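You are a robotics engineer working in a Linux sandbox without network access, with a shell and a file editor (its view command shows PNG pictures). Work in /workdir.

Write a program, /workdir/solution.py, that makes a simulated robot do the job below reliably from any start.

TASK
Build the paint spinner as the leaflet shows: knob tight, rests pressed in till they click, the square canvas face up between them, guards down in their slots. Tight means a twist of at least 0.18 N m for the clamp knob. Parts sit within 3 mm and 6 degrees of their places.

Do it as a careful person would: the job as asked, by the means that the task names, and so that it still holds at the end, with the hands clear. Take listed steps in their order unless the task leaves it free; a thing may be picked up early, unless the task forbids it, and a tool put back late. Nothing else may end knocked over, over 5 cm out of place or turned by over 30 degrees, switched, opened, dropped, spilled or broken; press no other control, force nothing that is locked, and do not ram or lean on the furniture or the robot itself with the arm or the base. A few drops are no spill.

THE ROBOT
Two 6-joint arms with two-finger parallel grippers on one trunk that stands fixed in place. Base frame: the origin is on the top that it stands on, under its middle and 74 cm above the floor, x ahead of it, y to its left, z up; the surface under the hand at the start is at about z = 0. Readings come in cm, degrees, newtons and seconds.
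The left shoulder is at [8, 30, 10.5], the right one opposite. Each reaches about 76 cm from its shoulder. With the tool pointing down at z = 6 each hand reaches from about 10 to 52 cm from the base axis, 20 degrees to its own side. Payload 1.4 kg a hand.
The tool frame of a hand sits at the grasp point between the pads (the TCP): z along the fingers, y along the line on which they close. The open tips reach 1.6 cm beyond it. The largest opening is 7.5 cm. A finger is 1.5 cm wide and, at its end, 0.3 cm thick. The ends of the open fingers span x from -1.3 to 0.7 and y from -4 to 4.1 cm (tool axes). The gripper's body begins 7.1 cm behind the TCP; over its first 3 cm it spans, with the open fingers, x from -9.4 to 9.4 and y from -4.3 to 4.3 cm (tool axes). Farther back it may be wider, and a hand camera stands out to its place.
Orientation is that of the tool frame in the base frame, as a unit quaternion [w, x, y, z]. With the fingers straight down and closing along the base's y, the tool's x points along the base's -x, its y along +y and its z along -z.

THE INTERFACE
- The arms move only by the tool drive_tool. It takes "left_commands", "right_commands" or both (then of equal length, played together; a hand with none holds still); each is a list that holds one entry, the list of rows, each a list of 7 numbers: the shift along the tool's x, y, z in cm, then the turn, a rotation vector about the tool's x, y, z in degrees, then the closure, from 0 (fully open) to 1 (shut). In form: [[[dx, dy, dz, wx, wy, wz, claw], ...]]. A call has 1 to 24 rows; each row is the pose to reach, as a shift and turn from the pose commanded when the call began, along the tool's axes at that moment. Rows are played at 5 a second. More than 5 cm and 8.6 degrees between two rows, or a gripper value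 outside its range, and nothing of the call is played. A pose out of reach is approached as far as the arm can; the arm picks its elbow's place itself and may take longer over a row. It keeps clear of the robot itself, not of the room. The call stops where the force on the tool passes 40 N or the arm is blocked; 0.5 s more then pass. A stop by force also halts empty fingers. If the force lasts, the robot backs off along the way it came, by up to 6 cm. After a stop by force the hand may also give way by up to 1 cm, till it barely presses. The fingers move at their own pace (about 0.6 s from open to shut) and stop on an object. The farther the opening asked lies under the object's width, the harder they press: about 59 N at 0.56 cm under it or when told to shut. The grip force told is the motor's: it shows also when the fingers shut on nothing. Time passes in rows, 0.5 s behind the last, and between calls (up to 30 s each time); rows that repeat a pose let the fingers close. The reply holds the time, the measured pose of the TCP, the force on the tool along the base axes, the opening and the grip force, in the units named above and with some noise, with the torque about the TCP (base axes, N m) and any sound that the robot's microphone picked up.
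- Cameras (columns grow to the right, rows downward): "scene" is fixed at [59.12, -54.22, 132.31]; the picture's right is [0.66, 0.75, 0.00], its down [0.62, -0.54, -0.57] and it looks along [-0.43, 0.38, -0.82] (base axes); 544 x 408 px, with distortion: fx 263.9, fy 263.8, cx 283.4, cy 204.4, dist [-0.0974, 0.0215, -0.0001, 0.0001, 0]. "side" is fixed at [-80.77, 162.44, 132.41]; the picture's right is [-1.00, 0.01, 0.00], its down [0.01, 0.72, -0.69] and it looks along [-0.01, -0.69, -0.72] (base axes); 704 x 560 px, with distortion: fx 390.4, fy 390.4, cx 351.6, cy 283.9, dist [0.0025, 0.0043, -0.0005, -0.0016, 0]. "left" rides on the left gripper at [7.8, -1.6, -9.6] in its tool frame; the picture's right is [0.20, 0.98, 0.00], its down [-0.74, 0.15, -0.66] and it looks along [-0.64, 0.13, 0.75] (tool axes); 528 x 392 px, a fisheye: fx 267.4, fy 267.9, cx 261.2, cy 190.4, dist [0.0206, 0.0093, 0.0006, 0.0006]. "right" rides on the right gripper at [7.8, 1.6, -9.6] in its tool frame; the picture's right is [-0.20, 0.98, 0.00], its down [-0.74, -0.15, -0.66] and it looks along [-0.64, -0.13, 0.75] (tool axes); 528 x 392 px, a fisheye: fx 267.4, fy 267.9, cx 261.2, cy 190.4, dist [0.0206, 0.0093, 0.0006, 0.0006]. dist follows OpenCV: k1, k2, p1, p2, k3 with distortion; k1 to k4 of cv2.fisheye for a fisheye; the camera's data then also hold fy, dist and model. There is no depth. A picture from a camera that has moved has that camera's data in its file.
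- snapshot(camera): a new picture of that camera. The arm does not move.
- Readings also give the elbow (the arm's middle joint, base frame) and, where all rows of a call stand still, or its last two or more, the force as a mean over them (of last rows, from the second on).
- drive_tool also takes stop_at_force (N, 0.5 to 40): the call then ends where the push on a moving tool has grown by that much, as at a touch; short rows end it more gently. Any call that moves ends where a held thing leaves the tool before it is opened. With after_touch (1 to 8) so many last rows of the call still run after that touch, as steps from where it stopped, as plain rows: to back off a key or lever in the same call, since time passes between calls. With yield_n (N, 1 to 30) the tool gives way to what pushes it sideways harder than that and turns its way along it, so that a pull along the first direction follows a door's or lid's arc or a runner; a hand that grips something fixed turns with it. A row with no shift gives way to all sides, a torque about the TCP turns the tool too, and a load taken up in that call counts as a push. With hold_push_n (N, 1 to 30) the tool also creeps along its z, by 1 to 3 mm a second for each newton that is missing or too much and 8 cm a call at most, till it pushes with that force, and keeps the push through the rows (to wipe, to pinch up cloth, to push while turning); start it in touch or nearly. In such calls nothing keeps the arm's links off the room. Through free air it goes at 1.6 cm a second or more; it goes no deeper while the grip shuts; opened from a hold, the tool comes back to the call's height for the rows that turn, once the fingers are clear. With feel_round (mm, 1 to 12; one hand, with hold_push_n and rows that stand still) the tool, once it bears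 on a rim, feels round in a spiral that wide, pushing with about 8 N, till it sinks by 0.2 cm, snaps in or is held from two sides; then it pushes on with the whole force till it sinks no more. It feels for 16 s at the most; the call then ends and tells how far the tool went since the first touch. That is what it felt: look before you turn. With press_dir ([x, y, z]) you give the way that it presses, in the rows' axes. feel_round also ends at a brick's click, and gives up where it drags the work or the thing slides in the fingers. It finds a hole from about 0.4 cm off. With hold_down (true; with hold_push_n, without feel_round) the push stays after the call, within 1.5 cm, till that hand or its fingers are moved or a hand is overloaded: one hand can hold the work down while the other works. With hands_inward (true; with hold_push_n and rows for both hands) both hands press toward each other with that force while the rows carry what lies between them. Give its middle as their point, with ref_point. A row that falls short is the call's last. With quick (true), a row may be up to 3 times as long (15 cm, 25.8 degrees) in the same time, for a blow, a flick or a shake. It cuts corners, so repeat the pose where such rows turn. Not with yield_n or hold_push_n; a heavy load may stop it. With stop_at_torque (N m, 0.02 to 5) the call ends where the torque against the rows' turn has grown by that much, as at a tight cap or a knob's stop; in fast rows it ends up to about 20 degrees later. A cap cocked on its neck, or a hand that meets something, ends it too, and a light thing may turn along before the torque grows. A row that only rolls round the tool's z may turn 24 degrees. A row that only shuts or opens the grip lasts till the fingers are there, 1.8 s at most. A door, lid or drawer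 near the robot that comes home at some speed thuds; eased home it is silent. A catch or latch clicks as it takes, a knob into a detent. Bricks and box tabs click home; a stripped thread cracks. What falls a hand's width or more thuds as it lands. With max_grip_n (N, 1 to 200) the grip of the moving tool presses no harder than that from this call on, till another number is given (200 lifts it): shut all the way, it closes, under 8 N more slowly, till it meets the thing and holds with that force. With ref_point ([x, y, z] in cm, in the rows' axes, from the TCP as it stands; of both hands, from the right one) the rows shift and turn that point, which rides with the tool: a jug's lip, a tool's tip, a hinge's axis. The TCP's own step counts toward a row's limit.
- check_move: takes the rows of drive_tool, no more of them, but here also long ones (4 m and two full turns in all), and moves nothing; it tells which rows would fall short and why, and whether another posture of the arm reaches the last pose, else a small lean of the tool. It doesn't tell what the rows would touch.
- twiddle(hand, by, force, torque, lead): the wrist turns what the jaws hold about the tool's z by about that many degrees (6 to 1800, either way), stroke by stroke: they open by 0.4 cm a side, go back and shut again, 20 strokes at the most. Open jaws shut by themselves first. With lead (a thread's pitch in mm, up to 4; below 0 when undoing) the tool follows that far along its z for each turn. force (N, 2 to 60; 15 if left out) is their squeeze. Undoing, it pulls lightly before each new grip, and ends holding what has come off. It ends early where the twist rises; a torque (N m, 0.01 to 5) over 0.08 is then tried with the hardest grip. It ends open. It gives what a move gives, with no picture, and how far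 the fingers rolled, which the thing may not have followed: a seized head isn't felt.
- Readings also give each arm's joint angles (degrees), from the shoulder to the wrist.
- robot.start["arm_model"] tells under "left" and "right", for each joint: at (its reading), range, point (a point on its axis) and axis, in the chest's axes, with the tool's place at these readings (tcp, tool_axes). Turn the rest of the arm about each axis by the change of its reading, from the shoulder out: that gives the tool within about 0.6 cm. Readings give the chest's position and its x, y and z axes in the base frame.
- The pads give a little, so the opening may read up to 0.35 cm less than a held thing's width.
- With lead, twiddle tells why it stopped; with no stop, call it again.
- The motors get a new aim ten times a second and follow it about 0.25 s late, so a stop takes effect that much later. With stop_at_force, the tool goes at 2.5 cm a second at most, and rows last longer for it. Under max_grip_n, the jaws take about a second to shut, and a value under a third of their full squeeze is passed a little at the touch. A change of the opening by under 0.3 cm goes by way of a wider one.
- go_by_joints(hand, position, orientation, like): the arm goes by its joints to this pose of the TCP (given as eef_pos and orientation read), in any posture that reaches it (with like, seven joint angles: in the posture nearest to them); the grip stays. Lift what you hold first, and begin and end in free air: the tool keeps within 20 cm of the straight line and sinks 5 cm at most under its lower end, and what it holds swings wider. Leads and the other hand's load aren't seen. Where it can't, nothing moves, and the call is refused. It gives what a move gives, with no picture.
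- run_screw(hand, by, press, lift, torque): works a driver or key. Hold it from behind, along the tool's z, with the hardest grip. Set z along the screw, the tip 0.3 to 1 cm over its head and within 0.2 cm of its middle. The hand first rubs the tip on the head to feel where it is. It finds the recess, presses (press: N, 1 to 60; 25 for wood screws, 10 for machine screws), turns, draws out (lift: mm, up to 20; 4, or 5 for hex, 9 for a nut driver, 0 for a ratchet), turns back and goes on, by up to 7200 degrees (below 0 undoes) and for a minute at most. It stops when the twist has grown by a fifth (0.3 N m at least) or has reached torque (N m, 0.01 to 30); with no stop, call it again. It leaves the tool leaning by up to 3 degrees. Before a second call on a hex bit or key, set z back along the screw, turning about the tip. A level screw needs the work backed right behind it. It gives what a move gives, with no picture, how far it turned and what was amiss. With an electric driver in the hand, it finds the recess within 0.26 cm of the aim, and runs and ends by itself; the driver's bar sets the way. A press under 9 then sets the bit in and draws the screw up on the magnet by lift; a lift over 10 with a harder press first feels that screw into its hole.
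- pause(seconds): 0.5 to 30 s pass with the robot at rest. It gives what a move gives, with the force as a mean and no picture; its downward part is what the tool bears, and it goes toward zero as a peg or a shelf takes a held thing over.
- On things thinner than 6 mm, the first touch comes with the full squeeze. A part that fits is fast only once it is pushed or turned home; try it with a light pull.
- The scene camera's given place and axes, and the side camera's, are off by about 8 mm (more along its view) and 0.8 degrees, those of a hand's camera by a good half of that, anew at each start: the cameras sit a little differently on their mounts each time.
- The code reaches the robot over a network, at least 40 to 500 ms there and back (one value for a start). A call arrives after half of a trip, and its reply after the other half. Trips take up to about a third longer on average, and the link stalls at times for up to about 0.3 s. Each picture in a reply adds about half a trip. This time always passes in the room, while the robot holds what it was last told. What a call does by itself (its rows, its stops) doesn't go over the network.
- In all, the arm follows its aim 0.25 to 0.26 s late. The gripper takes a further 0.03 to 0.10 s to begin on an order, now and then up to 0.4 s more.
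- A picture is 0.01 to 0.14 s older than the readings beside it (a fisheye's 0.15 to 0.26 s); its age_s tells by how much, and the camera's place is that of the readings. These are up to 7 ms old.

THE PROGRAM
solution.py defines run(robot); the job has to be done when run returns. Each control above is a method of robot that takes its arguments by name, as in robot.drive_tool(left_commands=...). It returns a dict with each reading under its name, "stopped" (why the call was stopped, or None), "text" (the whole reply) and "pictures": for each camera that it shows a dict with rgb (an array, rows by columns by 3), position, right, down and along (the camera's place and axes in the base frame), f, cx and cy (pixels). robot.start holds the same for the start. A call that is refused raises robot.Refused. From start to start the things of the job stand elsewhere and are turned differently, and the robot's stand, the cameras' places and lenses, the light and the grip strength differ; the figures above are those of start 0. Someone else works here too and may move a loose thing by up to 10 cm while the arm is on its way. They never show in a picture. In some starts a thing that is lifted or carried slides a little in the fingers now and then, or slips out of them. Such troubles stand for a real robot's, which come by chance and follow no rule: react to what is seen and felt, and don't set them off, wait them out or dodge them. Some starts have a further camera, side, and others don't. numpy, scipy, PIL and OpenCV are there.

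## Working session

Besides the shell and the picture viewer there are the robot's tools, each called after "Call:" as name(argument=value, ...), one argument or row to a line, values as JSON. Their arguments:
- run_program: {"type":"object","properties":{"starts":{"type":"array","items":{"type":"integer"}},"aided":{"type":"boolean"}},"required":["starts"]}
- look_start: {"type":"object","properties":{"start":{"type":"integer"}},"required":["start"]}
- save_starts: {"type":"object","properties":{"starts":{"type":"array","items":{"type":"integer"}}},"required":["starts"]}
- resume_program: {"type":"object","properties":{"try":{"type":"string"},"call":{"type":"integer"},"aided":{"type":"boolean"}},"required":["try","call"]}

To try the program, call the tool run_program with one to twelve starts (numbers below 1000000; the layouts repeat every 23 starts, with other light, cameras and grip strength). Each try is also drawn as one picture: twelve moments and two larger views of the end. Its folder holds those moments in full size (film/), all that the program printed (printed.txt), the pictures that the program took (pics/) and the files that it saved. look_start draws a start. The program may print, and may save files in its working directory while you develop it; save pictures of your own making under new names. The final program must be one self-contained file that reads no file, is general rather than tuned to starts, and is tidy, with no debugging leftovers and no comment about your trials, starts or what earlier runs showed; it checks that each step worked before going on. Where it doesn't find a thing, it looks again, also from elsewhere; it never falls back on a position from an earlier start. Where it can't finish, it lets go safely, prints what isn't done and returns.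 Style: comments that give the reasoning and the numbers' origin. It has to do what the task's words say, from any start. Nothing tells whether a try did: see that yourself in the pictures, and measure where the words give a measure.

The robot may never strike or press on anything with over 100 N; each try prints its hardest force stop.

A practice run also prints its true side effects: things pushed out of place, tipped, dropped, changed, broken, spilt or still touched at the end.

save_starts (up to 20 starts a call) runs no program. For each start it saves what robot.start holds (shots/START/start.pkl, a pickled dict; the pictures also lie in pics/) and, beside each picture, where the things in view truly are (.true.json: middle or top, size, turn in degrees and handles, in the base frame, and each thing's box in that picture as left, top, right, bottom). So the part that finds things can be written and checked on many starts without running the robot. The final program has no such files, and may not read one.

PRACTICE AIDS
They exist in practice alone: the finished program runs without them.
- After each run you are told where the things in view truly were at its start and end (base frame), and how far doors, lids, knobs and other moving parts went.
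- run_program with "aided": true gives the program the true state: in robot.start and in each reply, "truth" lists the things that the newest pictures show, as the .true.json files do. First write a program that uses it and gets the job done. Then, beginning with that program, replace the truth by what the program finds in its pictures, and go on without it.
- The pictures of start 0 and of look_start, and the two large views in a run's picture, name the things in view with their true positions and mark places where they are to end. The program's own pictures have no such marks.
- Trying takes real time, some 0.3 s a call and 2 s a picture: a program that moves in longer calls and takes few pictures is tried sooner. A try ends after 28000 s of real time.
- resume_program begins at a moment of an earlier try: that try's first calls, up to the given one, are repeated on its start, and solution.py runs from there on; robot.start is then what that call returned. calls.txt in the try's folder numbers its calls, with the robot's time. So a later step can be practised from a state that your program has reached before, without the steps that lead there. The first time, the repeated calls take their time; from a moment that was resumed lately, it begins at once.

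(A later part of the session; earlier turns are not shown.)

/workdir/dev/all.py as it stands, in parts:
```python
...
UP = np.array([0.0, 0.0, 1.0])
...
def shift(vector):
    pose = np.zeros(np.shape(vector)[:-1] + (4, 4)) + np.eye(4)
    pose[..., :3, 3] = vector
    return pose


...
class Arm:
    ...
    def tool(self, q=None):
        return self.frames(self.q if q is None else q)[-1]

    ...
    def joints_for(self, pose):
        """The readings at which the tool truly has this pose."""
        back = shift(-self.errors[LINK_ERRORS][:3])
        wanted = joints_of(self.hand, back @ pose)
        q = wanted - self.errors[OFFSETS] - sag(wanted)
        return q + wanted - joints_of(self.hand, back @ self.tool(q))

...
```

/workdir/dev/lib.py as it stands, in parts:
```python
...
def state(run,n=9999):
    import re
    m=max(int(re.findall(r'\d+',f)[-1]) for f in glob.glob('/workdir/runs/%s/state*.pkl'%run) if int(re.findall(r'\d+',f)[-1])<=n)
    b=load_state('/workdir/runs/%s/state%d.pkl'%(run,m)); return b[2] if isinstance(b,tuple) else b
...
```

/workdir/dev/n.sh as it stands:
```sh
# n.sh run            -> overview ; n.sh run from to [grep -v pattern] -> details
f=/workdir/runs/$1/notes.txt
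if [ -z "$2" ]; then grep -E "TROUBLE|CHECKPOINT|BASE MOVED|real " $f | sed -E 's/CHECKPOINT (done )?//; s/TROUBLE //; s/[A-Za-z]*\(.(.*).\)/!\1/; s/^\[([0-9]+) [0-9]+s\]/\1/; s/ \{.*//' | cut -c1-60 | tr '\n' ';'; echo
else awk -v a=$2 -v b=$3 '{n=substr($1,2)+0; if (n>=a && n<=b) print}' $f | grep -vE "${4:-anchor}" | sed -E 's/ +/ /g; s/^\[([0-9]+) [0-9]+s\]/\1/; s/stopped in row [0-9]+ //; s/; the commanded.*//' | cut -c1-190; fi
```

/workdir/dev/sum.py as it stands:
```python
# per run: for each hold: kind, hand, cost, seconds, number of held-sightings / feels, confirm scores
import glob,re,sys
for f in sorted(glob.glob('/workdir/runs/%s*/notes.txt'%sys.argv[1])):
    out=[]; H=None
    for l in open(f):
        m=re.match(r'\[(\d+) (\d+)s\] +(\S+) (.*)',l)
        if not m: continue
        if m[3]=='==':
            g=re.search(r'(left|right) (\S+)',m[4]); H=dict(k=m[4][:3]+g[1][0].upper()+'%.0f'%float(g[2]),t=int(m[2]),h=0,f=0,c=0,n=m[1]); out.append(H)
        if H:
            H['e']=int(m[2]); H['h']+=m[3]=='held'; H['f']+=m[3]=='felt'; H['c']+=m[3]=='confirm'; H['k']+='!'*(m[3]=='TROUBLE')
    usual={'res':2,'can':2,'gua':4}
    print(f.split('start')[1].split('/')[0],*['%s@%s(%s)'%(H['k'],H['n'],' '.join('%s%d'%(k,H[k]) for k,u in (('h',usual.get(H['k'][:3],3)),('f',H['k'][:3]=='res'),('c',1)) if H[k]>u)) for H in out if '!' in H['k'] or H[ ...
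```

```bash
cd /workdir/dev; cat src/50_bench.py
```

```text
# ------------------------------------------------------------ looking round

# How far (degrees) a hand's camera may tilt from its readings.
UNCALIBRATED = np.arange(-9, 10, 3)


class Thing:
    """One part, and how well its pictures fitted."""
    numbers = itertools.count(100)

    def __init__(self, kind, pose, score):
        self.kind, self.pose, self.score = kind, pose, score
        self.name = f"{kind.name} {next(self.numbers)}"
        self.is_sure = self.is_built_in = False
        self.bad_grasps, self.tried = [], []

    @property
    def middle(self):
        return place(self.pose, self.kind.middle)


class Bench:
    """What is known of the bench, its walls and the things on it, and how to learn more."""

    def __init__(self, robot):
        self.robot = robot
        # Until the bench has been looked over, all that is lower than the guards counts as
        # taken, and the walls as standing just beyond where the hands start.
        self.solids = {
            "bench": Solid.spanning([-200, -200, -50], [200, 200, 0]),
            "unseen": Solid.spanning([14, -200, 0], [200, 200, 14.5]),
            "foot of mast": MAST[0], "mast": MAST[1],
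            "leaflets": Solid.spanning([53, -200, 0], [200, 200, 200])}
        self.left, self.right = self.arms = [Arm(robot, hand, self.solids) for hand in SIDE]
        self.left.other, self.right.other = self.right, self.left
        self.set_wall(self.right.tool()[1, 3] - 9)
        self.views, self.base, self.fingers = [], None, {}
        self.things, self.mistaken, self.base_as_seen = [], [], []
        self.sightings = {arm: [] for arm in self.arms}
        self.rng = np.random.default_rng(1)

    def set_wall(self, y):
        self.wall_y = y
        self.solids["side wall"] = Solid.spanning([-200, -300, 0], [200, y, 200])
        # An idle arm is folded up over its own shoulder and turned aside, as far as the wall allows.
        for arm, swing in zip(self.arms, (25, -np.clip(1.8 * (self.right.foot[1] - y - 14), 0, 45))):
            arm.parked = np.array([swing, -25, 90, 80, 0, 0.0])

    def look(self, arm):
        self.views.append(arm.look())
        return self.views[-1]

    def raise_hands(self):
        """Straight up first, since a hand may start between two guards. The wrist's stop
        allows that height only with the tool leaning outward."""
        for arm in self.arms:
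            tool = arm.tool()
            toward = heading(tool[:3, 3] - arm.foot)
            arm.straight(shift([*tool[:2, 3], 21]) @ hand_down(heading(-tool[:3, 0]), 24, toward), 1.5)
            arm.park(0)

    def measure_hand(self, arm):
        for lean in (0, -25, 25):
            if lean:
                arm.travel(arm.parked + [0, 0, 0, -15, 0, lean])
            self.fingers[arm] = measure_fingers(self.look(arm))
            if self.fingers[arm]:
                arm.errors[MOUNT_ERROR] = self.fingers[arm][0]
                return
        raise Trouble(f"the {arm.hand} camera does not show its fingers")

    def viewpoints(self, arm):
        """Random postures that are well clear of everything and look down, with their cameras."""
        q = self.rng.uniform([-100, -35, 25, 35, -50, -114], [100, 55, 125, 86, 50, 114], (5000, 6))
        cameras = arm.tool(q) @ arm.mount()
        good = place(cameras, [0, -0.4, 0.9])[:, 2] - cameras[:, 2, 3] < -0.65
        q, cameras = q[good], cameras[good]
        good = (arm.clearance(q, 0.5) > 2.5) & (arm.tool(q)[:, 2, 3] > 11)
        return q[good], cameras[good]

    @staticmethod
    def sharpness(view, cameras, points):
        """Pixels to the cm on level ground, in the foreshortened direction; 0 where not shown."""
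        sight = cameras[..., None, :3, 3] - points
        return view.shows(points, cameras) * view.focal[0] * sight[..., 2] / norm(sight) ** 2

    def look_over(self, arm, points, wanted):
        """Takes the picture that best covers `points`, each weighed by `wanted`."""
        q, cameras = self.viewpoints(arm)
        sharp = self.sharpness(self.narrow_view[arm], cameras, points)
        gain = np.clip((sharp - 4) / 3, 0, 1) @ wanted / (1 + np.abs(q - arm.q).max(1) / 300)
        with contextlib.suppress(OutOfReach):
            arm.travel(q[gain.argmax()], 0.5, 2)
        return self.look(arm)

    def find_base(self, arm):
        points = grid([32, 38, 44], np.arange(-34, 10, 4), [TRAY_Z])
        wanted = np.ones(len(points))
        for _ in range(8):
            view = self.look_over(arm, points, wanted)
            guess = guess_base(view, UNCALIBRATED)
            sighting = guess is not None and sight_base(view, guess, (3, 5), 9)
            if sighting:
                self.sightings[arm].append(sighting)
                return flattened(view.pose @ sighting.seen)
            wanted[view.shows(points)] *= 0.4
        raise Trouble("the spinner base is not to be seen")

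    def calibrate_arm(self, arm):
        """Looks at the base from seven postures, as unlike each other as can be."""
        is_known, sightings = self.base is not None, self.sightings[arm]
        if not is_known:
            self.base = self.find_base(arm)
        taken, sighting = [arm.q], True
        for _ in range(14):
            with contextlib.suppress(OutOfReach, ValueError):
                q, cameras = self.camera_postures(arm, self.base[:3, 3], 28, 52, width=0.6, count=40000)
                good = (self.sharpness(self.narrow_view[arm], cameras, place(self.base, MARK_POINTS)) - 3).clip(0, 3).sum(1)
                q = q[good >= min(0.85 * good.max(), *np.sort(good)[-25 if sighting else -6:])]
                unlike = norm((q[:, None] - taken) * [2, 1, 1, 1.5, 1.5, 0.7]).min(1)
                taken.append(q[(unlike - 0.15 * np.abs(q - arm.q).max(1)).argmax()])
                arm.travel(taken[-1], 0.5, 3)
            view = self.look(arm)
            guess = self.base if len(sightings) >= 3 else guess_base(view, UNCALIBRATED)
            sighting = guess is not None and sight_base(view, guess, (3, 5), 8)
            if sighting:
                sightings.append(sighting)
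                self.base = calibrate(arm, self.fingers[arm], sightings, self.base, is_known)
            if len(sightings) == 7:
                break
        if len(sightings) < 4:
            raise Trouble(f"the {arm.hand} camera does not make out the base")
        for view in self.views:
            view.update_pose()
        arm.colour_cast = measure_colour_cast([s.view for s in sightings], self.base)

    def get_ready(self):
        self.raise_hands()
        self.narrow_view = {}
        for arm in (self.right, self.left):
            self.measure_hand(arm)
            self.narrow_view[arm] = View(self.robot.start["pictures"][arm.hand], arm, arm.q)
            self.narrow_view[arm].clear = self.narrow_view[arm].clear_of_hand(0.5)

    # The room

    def find_wall(self):
        """The side wall is no nearer than the bench's wood has been seen to go."""
        ys = np.arange(self.wall_y + 8, -130, -1.0)
        wood = plan_of(self.views, "wood", np.arange(0, 55.0), ys, 0)[0]
        is_bench = ndimage.maximum_filter1d((wood > 0.6).sum(0) >= 10, 3, origin=-1)
        self.set_wall(min(self.wall_y, ys[is_bench.argmin()] + 1.5))

    def find_leaflets(self):
        """Leaflets lean back by about 30 degrees wherever the far side of the bench shows no wood.
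        Their feet are in one line, where the wood gives way to paper, 18 cm before the wall."""
        xs, ys = np.arange(44, 66, 0.5), np.arange(self.wall_y, 90, 1.0)
        wood, seen = plan_of(self.views, "wood", xs, ys, 0, self.screens())
        paper = plan_of(self.views, "white", xs, ys, 0, self.screens())[0]
        is_bare = ~ndimage.binary_opening((wood[xs > 58] > 0.5).mean(0) < 0.4, np.ones(10))
        evidence = ((wood - paper) * seen)[:, ~is_bare].sum(1)
        foot = min(xs[np.cumsum(evidence + 1).argmax()], 58)
        del self.solids["leaflets"]
        self.solids["back wall"] = Solid.spanning([foot + 17, -200, 0], [200, 200, 200])
        for number, (run,) in enumerate(ndimage.find_objects(ndimage.label(~is_bare)[0])):
            self.solids[f"leaflet {number}"] = Solid.spanning(
                [0, ys[run][0] - 2, -1], [25, ys[run][-1] + 2, 32], shift([foot - 0.5, 0, 0]) @ turn(1, 25))

    def add_base(self):
        solids = self.solids
        solids["tray"] = Solid.spanning([-BASE_HALF, -BASE_HALF, 0], [BASE_HALF, BASE_HALF, TRAY_Z], self.base)
        solids["seat"] = Solid(self.base @ shift(UP), [1.5, 1.5, SEAT_Z - 1.15], True)
        solids["pin"] = Solid(self.base @ shift(PIN_TOP / 2 * UP), [0.5, 0.5, PIN_TOP / 2], True)
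        for side in range(4):
            frame = self.base @ turn(2, 90 * side)
            solids[f"rim {side}"] = Solid.spanning([11, -BASE_HALF, 0], [BASE_HALF, BASE_HALF, 2.7], frame)
            solids[f"post {side}"] = Solid.spanning([POST_INNER, POST_INNER, 0], [BASE_HALF, BASE_HALF, POST_TOP], frame)

    def move_base(self, base):
        """The base has been shifted, and with it all that is built onto it."""
        note('BASE MOVED', untwist(inverse(self.base) @ base))
        base = flattened(base)
        for thing in [thing for thing in self.things if thing.is_built_in]:
            self.put(thing, base @ inverse(self.base) @ thing.pose)
        self.base, self.base_as_seen = base, []
        self.add_base()

    def track_base(self, eye, seen):
        """One fit of the base's outline may be 1 cm off, so it counts as moved only by the middle one of three,
        from three places. That is good to 3 mm and half a degree."""
        self.base_as_seen = [other for other in self.base_as_seen if norm(other[0] - eye) > 4][-2:] + [(eye, seen)]
        move = np.median([untwist(inverse(self.base) @ pose) for _, pose in self.base_as_seen], 0)
        if len(self.base_as_seen) == 3 and (norm(move[:2]) > 0.6 or abs(move[5]) > 0.8):
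            self.move_base(self.base @ twist(move))

    def screens(self, but="nothing"):
        """The solids that are large enough to hide a part from a camera."""
        cross = [thing.name for thing in self.built(BLACK_ARM, ORANGE_ARM) if " arm" not in but]
        names = ("guard", "canvas", "stand", "post", "rim", "hub", "mast", *cross)
        return [solid for name, solid in self.solids.items() if name.startswith(names) and not name.startswith(but)]

    def cover(self, arm, count, near=None):
        """Takes pictures of the bench, or of the part of it `near` some places, till all of it has been seen twice."""
        for _ in range(count):
            points = grid(np.arange(4 if near is None else -2, 60, 3), np.arange(self.wall_y - 5, 42, 3), [0.5])
            times = np.zeros(len(points))
            for view in self.views:
                is_hidden = np.any([solid.hides(view.eye, points) for solid in self.screens()], 0)
                times += ramp(self.sharpness(view, view.pose, points), 4, 7) * np.where(is_hidden, 0.25, 1)
            wanted = np.clip(2 - times, 0, 2) ** 2 * (norm(points - arm.foot) < norm(points - arm.other.foot) + 8)
            if near is not None:
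                wanted *= cdist(points[:, :2], near[:, :2]).min(1) < 13
            if wanted.sum() < (40 if near is None else 8):
                break
            arm.other.park()
            self.look_over(arm, points, wanted)
            self.find_wall()

    def survey(self):
        self.get_ready()
        for arm in (self.right, self.left):
            arm.other.park()
            self.calibrate_arm(arm)
            self.add_base()
            self.find_wall()
            self.cover(arm, 10 if arm is self.right else 7)
        self.take_stock()

    def take_stock(self):
        self.recognise_all()
        self.find_leaflets()
        # What else lies about, such as another kit's parts, is flat and is only to be flown over.
        del self.solids["unseen"]
        self.solids["clutter"] = Solid.spanning([-200, -200, -50], [200, 200, 2.2])

    def recognise_all(self):
        for kind in KINDS:
            self.recognise(kind)
            for guard in [guard for guard in self.loose(GUARD) if not guard.is_sure][:1]:
                self.inspect(guard)
        self.add_supports()

    def add_supports(self):
        """The guards' stand and the canvas's block are mostly hidden, but go with what they carry."""
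        guards = self.loose(GUARD)
        if len(guards) == GUARD.count or guards and "stand" not in self.solids:
            middle = np.mean([guard.middle for guard in guards], 0)
            self.solids["stand"] = Solid(upright([*middle[:2], 2], heading(guards[0].pose[:3, 0])), [6.3, 7.7, 2])
        for canvas in self.loose(CANVAS):
            self.solids["pedestal"] = Solid(shift([*canvas.middle[:2], 1.6]), [3.1, 3.1, 1.6], True)

    # The parts

    def loose(self, kind):
        return [thing for thing in self.things if thing.kind is kind and not thing.is_built_in]

    def built(self, *kinds):
        return [thing for kind in kinds for thing in self.things if thing.kind is kind and thing.is_built_in]

    def put(self, thing, pose):
        """Notes where a thing is; with None, that it is no longer there."""
        for name in [name for name in self.solids if name.startswith(thing.name)]:
            del self.solids[name]
        self.things = [other for other in self.things if other is not thing]
        if pose is not None:
            kind, thing.pose = thing.kind, pose
            self.things.append(thing)
            # A guard has round corners and play along its slot, so a finger may brush past its end.
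            half = kind.size / 2 - [0.6 * (kind is GUARD and thing.is_built_in), 0, 0]
            self.solids[thing.name] = Solid(pose @ shift(kind.middle), half, kind.is_round)
            for radius, low, high in kind.pins:
                self.solids[f"{thing.name} {low}"] = Solid(
                    pose @ shift((low + high) / 2 * UP), [radius, radius, (high - low) / 2], True)

    def ground_under(self, point):
        """The height of what a small part over this point would stand on."""
        supports = [solid for name, solid in self.solids.items() if name.startswith(("board", "tray")) or " arm" in name]
        return max([0] + [round(2 * solid.half[2], 1) for solid in supports
                          if solid.distance(np.r_[point[:2], 0.6]) < 0])

    def grounds_near(self, pose):
        """The same for a place that is known to 7 mm: at an edge there are two answers."""
        return {self.ground_under(point) for point in around(pose, 0.7)[:, :3, 3]}

    def best_fit(self, kind, pose, views, reaches):
        """Fits a part standing upright. A round one that fits badly so is tried leaning and lying too."""
        screens, fits = self.screens(kind.name), []
        levels = kind.levels if len(kind.levels) == 1 else {0, self.ground_under(pose[:3, 3]) or 1.2}
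        for level, start in itertools.product(sorted(levels), along(pose, 1.2, 3) if kind.turns == 2 else [pose]):
            start = shift((level - pose[2, 3]) * UP) @ start
            fitted, score = fit_part(kind, start, views, [1, 1, 0.02, 0.05, 0.05, 5], reaches, screens)
            hovers = kind.is_round and all(abs(level - ground) > 0.5 for ground in self.grounds_near(fitted))
            fits.append((fitted, score - 0.15 * hovers - 0.05 * (level == 1.2 and not kind.is_round)))
        pose, score = max(fits, key=lambda fit: fit[1])
        if kind.is_round and 0.08 < score < 0.8:
            # Outside the tray, a part that is over something may lean on it.
            level = self.ground_under(pose[:3, 3])
            ground = np.r_[pose[:2, 3], level if level == TRAY_Z else 0.3 * pose[2, 3]]
            ways = grid([42, 90, 125, 180], range(0, 360, 45))[:12 if kind.reversible else 25]
            for start in kind.resting(ground, ways[:, 1], ways[:, 0]):
                fit = fit_part(close_up(kind), start, views, [0.7, 0.7, 0.7, 20, 20, 1], reaches, screens)
                if fit[1] > score + 0.06 and place(fit[0], kind.middle)[2] > kind.middle[2] - 0.2:
                    fits.append(fit)
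        pose, score = max(fits, key=lambda fit: fit[1])
        return kind.turned_over(pose) if kind.reversible and tilt(pose) > 90 else pose, score

    def views_of(self, kind, pose):
        """The pictures at hand that would show a part at this pose, best first."""
        face = place(pose, kind.pieces[0].mean(0) * UP)
        views = [view for view in self.views if view.shows(face)
                 and not any(solid.hides(view.eye, face) for solid in self.screens(kind.name))]
        return sorted(views, key=lambda view: norm(view.eye - face) / (0.2 + view.shows(place(pose, kind.pieces[0])).mean()))

    def solids_like(self, kind):
        return [self.solids[thing.name] for thing in self.things if thing.kind.tint == kind.tint]

    def recognise(self, kind, least=0.35):
        """Picks the parts of a kind that are still missing out of the pictures at hand, if they score at `least` so much."""
        missing = kind.count - sum(thing.kind is kind for thing in self.things)
        if not missing:
            return
        taken = self.solids_like(kind) + [Solid(shift(point), [1.2, 1.2, 1], True) for other, point in self.mistaken if other is kind]
        found = []
        for pose in likely_places(kind, self.views, (-9, self.wall_y - 2), (66, 46), missing + (9 if kind is SPACER else 3),
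                                  self.screens(kind.name), taken):
            found.append(Thing(kind, *self.best_fit(kind, pose, self.views_of(kind, pose)[:5], (5, 3, 2))))
            if sum(thing.score > 0.8 for thing in found) >= missing:
                break
        for thing in sorted(found, key=lambda thing: -thing.score):
            is_new = all(norm(thing.middle - other.middle) > 1.5 for other in self.things if other.kind is kind)
            if missing and is_new and thing.score > least:
                is_at_edge = kind.is_round and len(self.grounds_near(thing.pose)) > 1
                thing.is_sure = thing.score > 0.78 and tilt(thing.pose) < 5 and not is_at_edge and kind is not GUARD
                self.put(thing, thing.pose)
                missing -= 1
        note(kind.name, *['%.2f%s' % (t.score, '*' * (t in self.things)) for t in found])

    def camera_postures(self, arm, point, near, far, other_q=None, width=0.45, count=9000):
        """Random free postures, with their cameras, that have `point` above the fingers in the picture
        or, with a larger `width`, beside them."""
        draw = self.rng.uniform
        tools = hand_down(draw(-180, 180, count), draw(0, 75, count), draw(-180, 180, count))
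        cameras = tools @ arm.mount()
        across = draw(-width, width, count)
        in_picture = unit(np.c_[across, draw(-0.45, -0.3 + ramp(abs(across), 0.45, 1.3)), np.ones(count)])
        rays = (cameras[:, :3, :3] @ in_picture[..., None])[..., 0]
        tools[:, :3, 3] = point - rays * draw(near, far, (count, 1)) - cameras[:, :3, 3]
        q = arm.joints_for(tools)
        # Turned farther back than sideways, the arm may be shut in by the other one.
        q = q[(room_in_joints(q) > 3) & (np.abs(q[:, 0]) < 105) & (q[:, 2] > STRAIGHT)][:900]
        if len(q):
            q = q[arm.clearance(q, 0.5, other_q=other_q) > 2.5]
        return q, arm.tool(q) @ arm.mount()

    def would_show(self, arm, cameras, points, screens):
        """For each of a hand's camera poses, which of the points it would show."""
        is_hidden = np.any([screen.hides(cameras[:, None, :3, 3], points) for screen in screens], 0)
        return self.narrow_view[arm].shows(points, cameras) & ~is_hidden

    def look_closely(self, thing, count):
        """Close pictures of a thing from unlike sides. From straight above, the ceiling light would glare on it."""
        kind, views = thing.kind, []
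        arm = min(self.arms, key=lambda arm: norm(thing.middle - arm.foot) + 15 * SIDE[arm.hand])
        q, cameras = self.camera_postures(arm, thing.middle, 12.5 + 0.75 * kind.size[0], 28 + 0.6 * kind.size[0], arm.other.parked)
        sights = cameras[:, :3, 3] - thing.middle
        shown = self.would_show(arm, cameras, place(thing.pose, kind.balls()[:, :3]), self.screens(kind.name))
        cost = norm(sights) / 5 + np.abs(unit(sights)[:, 2] - 0.75) * 6 - 10 * shown.mean(1)
        for _ in range(count if len(q) else 0):
            best = (cost + np.abs(q - arm.q).max(1) / 150).argmin()
            cost += 3 * (unit(sights) @ unit(sights[best])).clip(0) ** 2
            with contextlib.suppress(OutOfReach):
                arm.travel(q[best], 0.5, 3)
                views.append(self.look(arm))
        return views

    def inspect(self, thing, is_last_resort=False):
        """Three close pictures settle what a thing is and how it lies."""
        kind, views = thing.kind, self.look_closely(thing, 3)
        if kind is GUARD:
            return self.measure_guards(thing, views)
        self.put(thing, None)
        middle, reach, reaches = thing.middle[:2], 4 + kind.size[0] / 2, (12, 8, 5, 3, 2)
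        fits = [self.best_fit(kind, upright([*middle, 0], heading(thing.pose[:3, 0])), views, reaches)]
        if fits[0][1] < 0.7:
            fits += [self.best_fit(kind, start, views, reaches) for start in likely_places(
                kind, views, middle - reach, middle + reach, 1, self.screens(kind.name), self.solids_like(kind))]
        pose, thing.score = max(fits, key=lambda fit: fit[1])
        # Yellow parts have look-alikes: each other, and brass nuts of other kits. A bearing shows no red from its side.
        thing.is_sure = thing.score > {"yellow": 0.56, "red": 0.33 if is_last_resort else 0.5}.get(kind.tint, 0.42)
        self.put(thing, pose if thing.is_sure else None)
        if not thing.is_sure:
            self.mistaken.append((kind, thing.middle))
        note('inspect', thing.name, thing.score, place(pose, kind.middle), tilt(pose))

    def measure_guards(self, first, views):
        """Close pictures of one guard show its neighbours too. Their upright ends tell where they are lengthwise."""
        self.recognise(GUARD)
        for guard in [guard for guard in self.loose(GUARD) if norm(guard.middle - first.middle) < 14]:
            pose, score = best_of(GUARD_FACE, along(guard.pose, 0.9, 4), views, [1, 0.3, 0.05, 1.5, 0.5, 2], self.screens(guard.name))
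            note('measure', guard.name, score, untwist(inverse(guard.pose) @ pose))
            guard.is_sure = score > 0.3 or guard is first and guard.score > 0.75
            self.put(guard, pose if score > 0.3 else guard.pose)
        if not first.is_sure:
            self.put(first, None)

    def look_again(self, near=None):
        """Takes stock anew, of the whole bench or `near` some places. Older pictures no longer count."""
        self.views, self.mistaken = [], []
        for arm in (self.right, self.left):
            self.cover(arm, 10 if near is None else 4, near)
        # Parts that lean are hard to make out from afar, so they are not given up for that.
        for thing in [thing for thing in self.things if not thing.is_built_in and tilt(thing.pose) < 8]:
            views, screens = self.views_of(thing.kind, thing.pose)[:4], self.screens(thing.kind.name)
            if len(views) > 1 and norm(views[1].eye - thing.middle) < 40:
                if fit_part(thing.kind, thing.pose, views, [0.2, 0.2, 0.05, 0.1, 0.1, 1], (3, 2), screens)[1] < 0.4:
                    self.put(thing, None)
        self.recognise_all()

    def find(self, kind):
        """A loose part of this kind whose place is sure. One that is missing is looked for in the
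        pictures at hand, then twice more all over the bench."""
        for search in range(7):
            for thing in sorted(self.loose(kind), key=lambda thing: (not thing.is_sure, -thing.score)):
                if not thing.is_sure:
                    self.inspect(thing, search > 2)
                if thing.is_sure:
                    return thing
            if search in (2, 4):
                self.look_again()
            else:
                self.recognise(kind, 0.15)
        raise Trouble(f"no {kind.name} is to be seen")
```

```bash
cd /workdir/dev; sed -n 80,140p lib.py; cat > /tmp/t.py <<'E'
from lib import *
b=state('032_start205',681)
b=b[0] if isinstance(b,tuple) else b
a=b.left; print(a.errors[:9])
q=np.array([-60.1,46.5,18.8,78.,17.,23.8]); print(a.joints_for(a.tool(q)))
for dz in (0,.2,.5,1,2): print(dz,a.joints_for(shift(-dz*UP)@a.tool(q)))
E
PYTHONPATH=. python3 /tmp/t.py
```

```text
        a=Arm(r,hand,{}); a.q,a.width,a.errors=q,width,errors; return a
    for f in sorted(glob.glob('/workdir/dev/fits/%s.pkl'%pat)):
        for c in pickle.load(open(f,'rb')):
            if who and c['who'] not in who or kind and c['kind'] not in kind: continue
            V=[]
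            for d in c['views']:
                a=arm(d['hand'],d['q'],d['width'],d['errors']); a.colour_cast=d['cast']
                v=View(dict(rgb=cv2.imdecode(d['png'],1),f=d['focal'][0],fy=d['focal'][1],cx=d['centre'][0],cy=d['centre'][1],dist=d['lens'][3::-1]),a,d['q']); v.pose,v.doubt=d['pose'],d['doubt']; V.append(v)
            c['views']=V; c['screens']=[Solid(*s) if len(s)==3 else arm(*s) for s in c['screens']]; c['kind']=k=globals()[c['kind']]; c['true']=None
            if c['tbase']:
                W=c['base']@inverse(upright([*c['tbase']['centre'][:2],0],c['tbase']['yaw']+90)); c['centre']=k.middle+UP*{'hub':1.3,'rest':.15}.get(k.name,0)
                T=[(place(W,np.array(t['centre'])),t['tilt']) for t in c['truth'] if t['name']==TN[k.name]]
                if T: c['true'],c['tilt']=min(T,key=lambda t:norm(t[0]-place(c['pose'],c['centre'])))
            yield c
def load_state(path,n=3):
    class U(pickle.Unpickler):
        def persistent_load(s,k): return None if k=='REC' else globals()[k]
    _,truth,b,more=U(open(path,'rb')).load(); b.truth=truth; return b
def rel(*a): return ''
tell=sense=rel
def run_views(run,b,a,z):
    "views of a run's log (calls a..z) rebuilt with the arms of state b; no replay"
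    L=pickle.load(open('/workdir/runs/%s/log.pkl'%run,'rb')); V={}; w={}
    for i,(n,k,r) in enumerate(L[:z+1]):
        for h in SIDE: w[h]=r.get(h+'_grip_width',w.get(h))
        if n=='snapshot' and i>=a:
            arm=b.left if k['camera']=='left' else b.right; p=r['pictures'][arm.hand]; p=dict(p,rgb=cv2.imdecode(p['rgb'],1)); keep=arm.width; arm.width=w[arm.hand]
            V[i]=v=arm.view_of(p,joints_of(arm.hand,pose_of_picture(p)@inverse(arm.read_mount))); v.n=i; v.truth=r.get('truth'); arm.width=keep
    return V
def state(run,n=9999):
    import re
    m=max(int(re.findall(r'\d+',f)[-1]) for f in glob.glob('/workdir/runs/%s/state*.pkl'%run) if int(re.findall(r'\d+',f)[-1])<=n)
    b=load_state('/workdir/runs/%s/state%d.pkl'%(run,m)); return b[2] if isinstance(b,tuple) else b
def gfits(pat='*'):
    "held-guard holds; c['looks'] entries get views/screens by load_look"
    for f in sorted(glob.glob('/workdir/dev/gfits/%s.pkl'%pat)):
        yield from pickle.load(open(f,'rb'))
_ST=None
def load_look(c,k):
    global _ST
    if _ST is None: _ST=_R(); _ST.start=pickle.load(open('/workdir/shots/3/start.pkl','rb'))
    V=[]
    for d in k['views']:
        a=Arm(_ST,d['hand'],{}); a.q,a.width,a.errors,a.colour_cast=d['q'],d['width'],d['errors'],d['cast']
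        v=View(dict(rgb=cv2.imdecode(d['png'],1),f=d['focal'][0],fy=d['focal'][1],cx=d['centre'][0],cy=d['centre'][1],dist=d['lens'][3::-1]),a,d['q']); v.pose,v.doubt=d['pose'],d['doubt']; V.append(v)
    return V,[Solid(*s) for s in k['screens']]+[V[0].arm]
def noted(pat,regex):
    "yields (run, n, match, bench, log, views(n-1,n), true(kind)) for notes that match; bench = last checkpoint with the arms as read then"
    import re
    for f in sorted(glob.glob('/workdir/runs/%s/notes.txt'%pat)):
        run=f.split('/')[3]; M=list(re.finditer(r'\[(\d+) \d+s\] '+regex,open(f).read()))
        if not M: continue
        L=pickle.load(open('/workdir/runs/%s/log.pkl'%run,'rb'))
        for m in M:
            n=int(m[1]); b=state(run,n-2); b.text=m.string[:m.start()]
            def view(i):
                r=[x[2] for x in L[:i] if x[0]=='drive_tool' and 'text' in x[2]][-1]
                for a in b.arms: a.take_readings(r); a.opening=a.width
                arm=b.left if L[i][1]['camera']=='left' else b.right; p=L[i][2]['pictures'][arm.hand]; p=dict(p,rgb=cv2.imdecode(p['rgb'],1))
                return arm.view_of(p,joints_of(arm.hand,pose_of_picture(p)@inverse(arm.read_mount)))
            tb=[t for x in L[:n+1] for t in (x[2].get('truth') or []) if t['name']=='spinner base'][-1]; W=b.base@inverse(upright([*tb['centre'][:2],0],tb['yaw']+90))Traceback (most recent call last):
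  File "/tmp/t.py", line 1, in <module>
    from lib import *
  File "/workdir/dev/lib.py", line 2, in <module>
    exec(compile(''.join(open(f).read() for f in sorted(glob.glob('/workdir/dev/src/*.py'))),'/workdir/dev/all.py','exec'))
    ~~~~^^^^^^^^^^^^^^^^^^^^^^^^^^^^^^^^^^^^^^^^^^^^^^^^^^^^^^^^^^^^^^^^^^^^^^^^^^^^^^^^^^^^^^^^^^^^^^^^^^^^^^^^^^^^^^^^^^^
  File "/workdir/dev/all.py", line 11, in <module>
    import cv2
ModuleNotFoundError: No module named 'cv2'
```

```bash
cd /workdir/dev; python3 sum.py 032; grep -c dab ../runs/032_*/notes.txt
```

```text
189 beaR0@91(f1) beaR0@147(f1) blaL6!@218() oraR2@265(h4 f1) knoR1@304(f1) resR2@536(h3 f2) guaL4!@724()
190 beaR0!@85() blaR1@219(h7 f1) oraR1@263(h12 f3) knoR0@323(f1) guaL0@618(h6) guaL0@664(h12) guaR2@750(c2) guaL3@791(c2)
192 beaR0@88(f1) beaR1@158(h4 c3) oraR0@308(h4 f1) guaR4@772(h6 c2)
196 beaR2!@164() beaR6@236(h4) knoR0@406(f1 c2) guaL5@863(c2)
197 beaR0!@97() spaR5!@160() spaR0!@192() beaR0!@279() knoR0@437(f1 c2) resR0!@542() guaR1@825(c2)
199 blaR1@230(h7 f1) oraR0@276(h8 f2) knoR0@323(f1) guaL1@651(h6) guaR4@694(h6 c2) guaL4!@748() guaL6@776(c2)
201 beaR2!@85() spaR0!@146() oraR0@303(h4 f1) knoR0@353(f1) guaR1@766(c2)
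202 blaR0@229(h4 f1) oraR0@262(h4 f1 c3) resR0@538(h3 f2) guaR1@670(c2) guaL1@711(h8) guaR1@772(c2)
204 oraR0@256(h7 f1) knoR0@305(h15 f5 c2) resR0@499(h3 f2) guaR2@724(c2)
205 beaR0@85(f1) spaR0@113(f1) beaR0@146(c2) blaL6!@206() knoR0@312(f1) guaR0@639(c2) guaL1!@681() guaL1@705(h8) guaL5!@761() guaR1!!!!@798(c2)
206 spaR0@128(f1) knoR1@335(f1) resR1@442(h4 f3)
214 knoR0@268(h6 f2 c2) guaL1@611(h8)
../runs/032_start189/notes.txt:0
../runs/032_start190/notes.txt:0
../runs/032_start192/notes.txt:0
../runs/032_start196/notes.txt:7
../runs/032_start197/notes.txt:7
../runs/032_start199/notes.txt:0
../runs/032_start201/notes.txt:8
../runs/032_start202/notes.txt:2
../runs/032_start204/notes.txt:3
../runs/032_start205/notes.txt:0
../runs/032_start206/notes.txt:1
../runs/032_start214/notes.txt:0
```

```bash
cd /workdir/dev; PYTHONPATH=.:$PYTHONPATH python3 /tmp/t.py; sh n.sh 032_start190 219 323 'anchor|lower'
```

```text
[ 0.35  0.15  0.21 -2.77  1.69 -1.12 -0.86 -0.17  0.18]
[nan nan nan nan nan nan]
0 [nan nan nan nan nan nan]
0.2 [-60.1   nan   nan   nan  17.   23.8]
0.5 [-60.1   42.55  27.76  72.99  17.    23.8 ]
1 [-60.1   40.76  32.31  70.23  17.    23.8 ]
2 [-60.1   38.2   39.34  65.74  17.    23.8 ]
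219 inspect black arm 113 0.69 [ 9.7 10. 0.63] 0.18
219 == black arm 113 right 0.97 [ 0.31 0. -0.95] [2.58 0. 1.94] 4.8 (-0.00 0.00 6.45 t0.0 y30.0)
222 sight black arm 0.48 [-0.19 0.36 0.54]
224 sight black arm 0.67 [ 0.07 -0.58 0.31]
226 sight black arm 0.63 [-0. -0.07 0.14]
227 gripped 2.51 [-0.05 -0.05 0.16 0.14 0.05 -0.02]
233 held black arm 0.47 [ 0.18 -0.03 -0.13 -1.35 -1.15 0.53] (0.02 0.11 11.31 t1.6 y30.7) | bla 0.2,0.1 z10.9 y-149 t2
236 held black arm 0.77 [ 0.14 0.02 -0.2 0.94 -0.5 0.12] (0.08 0.02 9.21 t1.1 y30.2) | bla 0.2,0.0 z9.1 y-150 t2
239 slide 2.05 (-0.08 -0.07 8.91 t0.3 y29.9) F1,0,8 M0.07 w2.50 | bla 0.1,-0.2 z9.0 y-150 t1
241 held black arm 0.8 [ 0.01 -0. -0.01 0.98 0.13 -0.09] (0.07 -0.20 9.02 t0.9 y29.6) | bla 0.1,-0.2 z9.0 y-150 t1
242 text: the right tool went since the first touch: [-0.06, -0.29, 0.02]
244 held black arm 0.79 [-0.04 0.04 0.11 -0.41 1.78 -0.48] (0.03 -0.41 9.05 t1.0 y28.7) | bla 0.1,-0.5 z9.0 y-151 t2
244 felt 0.03 F0,0,8 M0.01 w2.49 | bla 0.1,-0.5 z9.0 y-151 t2
245 slide 4.6 (-0.17 -0.22 11.59 t0.8 y28.6) F-3,-3,-3 M0.05 w2.49 | bla -0.2,-0.2 z11.5 y-151 t1
247 held black arm 0.7 [-0.02 0.02 0.04 -0.52 0.19 0.01] (-0.28 -0.18 11.57 t0.2 y28.8) | bla -0.2,-0.2 z11.5 y-151 t1
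250 held black arm 0.78 [ 0.03 -0.03 -0.07 0.75 -0.24 0.03] (-0.01 -0.03 9.57 t0.8 y29.8) | bla 0.0,-0.1 z9.6 y-150 t1
255 slide 2.05 (-0.00 0.00 8.66 t0.6 y30.2) F0,-1,1 M0.00 w2.49 | bla -0.0,0.0 z8.6 y-150 t1
257 held black arm 0.74 [ 0.01 -0.01 0.01 0.1 -0.03 -0.06] (0.02 0.06 8.65 t0.6 y30.1) | bla -0.0,0.0 z8.6 y-150 t1
258 slide -0.35 (-0.07 -0.09 6.39 t0.3 y30.1) F1,1,8 M0.02 w2.49 | bla -0.1,-0.1 z6.4 y-150 t0
263 cross 0.82 (-0.11 -0.02 6.44 t0.1 y30.1) | bla -0.1,-0.1 z6.5 y-150 t0
263 confirm black arm 113 0.8 (-0.10 -0.03 6.43 t0.3 y30.2) | bla -0.1,-0.1 z6.5 y-150 t0
263 CHECKPOINT done black arm
263 == orange arm 112 right 0.63 [-0.1 0. -0.99] [2.86 0. 1.91] 4.8 (-0.11 -0.02 6.45 t0.0 y-59.9)
265 sight orange arm 0.96 [-0.07 0.03 0.27]
267 sight orange arm 0.9 [-0.01 0.01 0.01]
268 gripped 2.51 [ 0.01 -0.03 -0.06 0.05 -0.22 -0.03]
275 held orange arm 0.95 [-0.03 0.06 0.14 0.08 0.27 -0.4 ] (-0.10 -0.17 10.94 t0.6 y-60.4) | ora 0.0,-0.2 z10.8 y120 t1
275 cross 0.77 (-0.10 -0.01 6.47 t0.1 y30.3) | bla -0.1,-0.1 z6.5 y-150 t0
278 held orange arm 0.92 [ 0.01 -0.02 0.01 -0.41 0.11 -0.01] (-0.13 0.00 8.97 t0.8 y-59.7) | ora -0.1,-0.0 z8.9 y120 t0
280 slide 1.45 (-0.32 0.36 8.45 t1.9 y-59.7) F3,0,7 M-0.01 w2.51 | ora -0.2,0.4 z8.2 y120 t3
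282 held orange arm 0.91 [0.04 0.01 0.01 0.3 0.17 0.01] (-0.31 0.40 8.48 t2.2 y-59.7) | ora -0.2,0.4 z8.1 y120 t3
283 text: the right tool went since the first touch: [0.36, -0.15, -0.14]
285 held orange arm 0.92 [-0.01 -0.01 0.06 -0.44 0.49 -0.07] (0.01 0.38 8.52 t5.4 y-59.6) | ora 0.1,0.3 z7.7 y121 t6
285 felt 0.05 F-1,-1,7 M0.00 w2.51 | ora 0.1,0.3 z7.7 y121 t6
286 slide 4.0 (0.30 -0.51 10.34 t3.1 y-59.3) F0,0,-2 M-0.01 w2.51 | ora 0.4,-0.8 z9.7 y121 t3
288 held orange arm 0.94 [-0.03 0. -0.04 0.08 -0.28 0.1 ] (0.35 -0.67 10.10 t2.8 y-59.2) | ora 0.4,-0.8 z9.7 y121 t3
288 cross 0.78 (0.02 0.06 6.46 t0.1 y30.2) | bla 0.1,0.0 z6.5 y-150 t0
294 held orange arm 0.91 [ 0.02 -0.01 -0.02 -0.51 -0.03 0.03] (0.15 -0.12 9.13 t1.0 y-60.0) | ora 0.2,-0.1 z9.0 y120 t2
297 slide 1.45 (-0.32 0.42 8.39 t2.2 y-59.7) F4,-1,8 M0.02 w2.51 | ora -0.2,0.4 z8.1 y120 t3
299 held orange arm 0.93 [ 0.02 0. 0.02 0.52 0.14 -0.01] (-0.31 0.46 8.49 t2.4 y-59.7) | ora -0.2,0.4 z8.1 y120 t3
300 text: the right tool went since the first touch: [0.18, -0.07, -0.14]
302 held orange arm 0.92 [-0.02 -0. 0.06 -0.19 0.55 -0.01] (-0.24 0.48 8.52 t5.6 y-59.1) | ora -0.1,0.4 z7.7 y121 t6
302 felt 0.03 F0,-1,8 M0.03 w2.51 | ora -0.1,0.4 z7.7 y121 t6
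303 slide 4.0 (0.73 -0.37 10.29 t3.0 y-59.2) F-3,0,-2 M0.00 w2.51 | ora 0.9,-0.6 z9.7 y121 t3
305 held orange arm 0.93 [-0.01 0.01 -0.06 0.07 -0.38 0.1 ] (0.85 -0.51 10.11 t2.5 y-59.1) | ora 0.9,-0.6 z9.7 y121 t3
305 cross 0.77 (0.02 0.10 6.46 t0.2 y30.3) | bla 0.1,0.0 z6.5 y-150 t0
310 held orange arm 0.93 [-0.02 -0.01 0.01 -0.48 -0.02 -0.02] (0.32 -0.10 8.75 t0.6 y-59.9) | ora 0.4,-0.1 z8.7 y120 t1
312 slide 1.45 (-0.10 0.29 8.43 t1.4 y-59.7) F3,0,5 M-0.03 w2.51 | ora 0.2,0.3 z8.2 y120 t2
314 held orange arm 0.93 [0.02 0. 0.01 0.29 0.1 0.01] (0.15 0.36 8.50 t1.6 y-59.7) | ora 0.2,0.3 z8.2 y120 t2
315 stopped: (right hand): it sank and bears again, or is held from two sides
315 text: the right tool went since the first touch: [0.24, 0.05, -1.62]
317 held orange arm 0.9 [-0.03 -0.01 0.01 -0.34 -0.08 -0.04] (0.39 0.45 6.91 t2.3 y-59.7) | ora 0.5,0.4 z6.6 y120 t3
317 felt -1.59 F2,0,4 M0.02 w2.51 | ora 0.5,0.4 z6.6 y120 t3
318 slide -0.35 (-0.00 0.20 6.51 t2.7 y-59.7) F4,-1,9 M0.03 w2.51 | ora 0.1,0.2 z6.2 y120 t4
323 cross 0.89 (0.09 0.22 6.46 t0.1 y-59.7) | ora 0.1,0.2 z6.5 y120 t0
323 confirm orange arm 112 0.89 (0.09 0.22 6.47 t0.2 y-59.7) | ora 0.1,0.2 z6.5 y120 t0
323 CHECKPOINT done orange arm
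323 == knob 122 right 0.08 [ 0.21 0. -0.98] [-0.39 0. 2.18] 5.35 (-0.00 0.00 8.45 t0.0 y45.0)
```

```bash
cd /workdir/dev; for r in 196 201; do grep -B2 -A2 dab ../runs/032_start$r/notes.txt | cut -c1-170; echo; done
```

```text
[386 791s] slide -0.35 (-0.12 0.15 6.78 t0.6 y44.9) F2,1,11 M0.02 w2.50  | ora -0.0,0.1 z6.9 y-136 t1
[388 795s] stopped: stopped in row 6 (right hand): the force on the tool changed by as much as was asked; the commanded pose now lies on the row's line, as far along as t
[388 795s] dab -1.3 (0.28 0.23 6.85 t0.5 y43.5) F4,3,5 M0.00 w2.50  | ora 0.2,0.3 z6.9 y-137 t1 | bla 0.3,0.3 z6.3 y134 t5
[390 798s] stopped: stopped in row 5 (right hand): the force on the tool changed by as much as was asked; the commanded pose now lies on the row's line, as far along as t
[390 798s] dab 1.3 (-0.09 0.32 7.03 t0.4 y46.6) F-1,-2,-2 M-0.02 w2.50  | ora 0.1,0.2 z7.1 y-134 t1 | bla -0.0,0.2 z6.5 y135 t0
[392 802s] stopped: stopped in row 6 (right hand): the force on the tool changed by as much as was asked; the commanded pose now lies on the row's line, as far along as t
[392 802s] dab 0 (0.22 0.17 6.76 t0.7 y45.4) F-2,-2,-3 M-0.03 w2.50  | ora 0.2,0.2 z6.8 y-135 t1 | bla 0.2,0.2 z6.5 y135 t1
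[394 804s] stopped: stopped in row 3 (right hand): the force on the tool changed by as much as was asked; the commanded pose now lies on the row's line, as far along as t
[394 804s] dab -2.6 (0.18 0.11 7.49 t0.2 y42.1) F-4,-4,-2 M0.04 w2.50  | ora 0.2,0.2 z7.5 y-138 t1 | bla 0.1,0.2 z6.4 y135 t1
[396 808s] stopped: stopped in row 6 (right hand): the force on the tool changed by as much as was asked; the commanded pose now lies on the row's line, as far along as t
[396 808s] dab 2.6 (-0.01 0.08 6.91 t0.4 y47.2) F-1,-1,1 M-0.02 w2.50  | ora 0.1,0.0 z6.9 y-133 t1 | bla 0.1,0.1 z6.4 y134 t1
[398 811s] stopped: stopped in row 4 (right hand): the force on the tool changed by as much as was asked; the commanded pose now lies on the row's line, as far along as t
[398 811s] dab -0.7 (0.51 0.05 7.37 t0.8 y44.4) F0,0,0 M0.05 w2.50  | ora 0.5,0.1 z7.4 y-136 t1 | bla 0.3,0.1 z6.2 y135 t3
[400 815s] dab 0.7 (-0.22 0.23 6.37 t0.4 y46.0) F4,3,4 M0.01 w2.50  | ora -0.1,0.1 z6.3 y-134 t2 | bla -0.0,0.1 z6.5 y135 t1
[401 817s] slide -0.35 (-0.09 0.07 6.31 t0.4 y45.8) F4,3,5 M0.00 w2.50  | ora -0.1,0.1 z6.3 y-134 t2
[405 821s] anchor posts right 0.68 0.75

[328 784s] slide -0.35 (-0.07 -0.12 6.91 t0.6 y75.0) F2,2,11 M-0.03 w2.50  | ora -0.1,-0.1 z6.9 y-105 t1
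[330 788s] stopped: stopped in row 5 (right hand): the force on the tool changed by as much as was asked; the commanded pose now lies on the row's line, as far along as t
[330 788s] dab -1.3 (0.13 -0.06 7.01 t0.2 y73.6) F-4,-3,-2 M0.05 w2.50  | ora 0.1,0.0 z7.0 y-106 t1 | bla 0.1,0.0 z6.5 y165 t0
[332 792s] stopped: stopped in row 6 (right hand): the force on the tool changed by as much as was asked; the commanded pose now lies on the row's line, as far along as t
[332 792s] dab 1.3 (-0.14 0.08 6.93 t0.6 y76.1) F-2,-1,-1 M0.00 w2.50  | ora -0.1,0.1 z6.9 y-104 t1 | bla 0.0,0.1 z6.5 y166 t0
[334 796s] stopped: stopped in row 6 (right hand): the force on the tool changed by as much as was asked; the commanded pose now lies on the row's line, as far along as t
[334 796s] dab 0 (-0.03 -0.23 6.92 t0.6 y75.2) F-5,-3,-2 M0.01 w2.50  | ora -0.1,-0.1 z7.0 y-104 t1 | bla 0.0,0.0 z6.5 y166 t0
[336 800s] stopped: stopped in row 5 (right hand): the force on the tool changed by as much as was asked; the commanded pose now lies on the row's line, as far along as t
[336 800s] dab -2.6 (0.21 -0.10 6.95 t0.3 y72.4) F-4,-3,-2 M0.01 w2.50  | ora 0.2,0.1 z6.9 y-107 t2 | bla 0.1,-0.1 z6.4 y163 t0
[338 804s] stopped: stopped in row 6 (right hand): the force on the tool changed by as much as was asked; the commanded pose now lies on the row's line, as far along as t
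[338 804s] dab 2.6 (-0.10 0.03 6.96 t0.4 y77.6) F-2,-2,-2 M0.02 w2.50  | ora 0.0,0.0 z6.9 y-102 t1 | bla 0.0,-0.1 z6.5 y165 t0
[340 808s] stopped: stopped in row 5 (right hand): the force on the tool changed by as much as was asked; the commanded pose now lies on the row's line, as far along as t
[340 808s] dab -0.7 (0.16 -0.21 6.95 t0.2 y74.5) F-5,-2,-2 M0.00 w2.50  | ora 0.1,0.0 z6.9 y-105 t1 | bla 0.1,-0.2 z6.5 y165 t0
[342 812s] stopped: stopped in row 5 (right hand): the force on the tool changed by as much as was asked; the commanded pose now lies on the row's line, as far along as t
[342 812s] dab 0.7 (-0.06 0.03 6.94 t0.1 y75.5) F-2,-2,-1 M-0.03 w2.50  | ora 0.0,0.1 z6.9 y-104 t1 | bla 0.0,0.0 z6.5 y164 t0
[344 815s] stopped: stopped in row 4 (right hand): the force on the tool changed by as much as was asked; the commanded pose now lies on the row's line, as far along as t
[344 815s] dab 0 (-0.10 -0.20 7.51 t0.3 y75.3) F1,2,0 M-0.02 w2.50  | ora -0.1,-0.1 z7.5 y-104 t1 | bla 0.0,-0.1 z6.5 y164 t0
[345 824s] stopped: stopped in row 2 (right hand): it sank and bears again, or is held from two sides; the commanded pose is now the measured one
[345 824s] text: the right tool went since the first touch: [0.48, -0.16, -0.59]
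```

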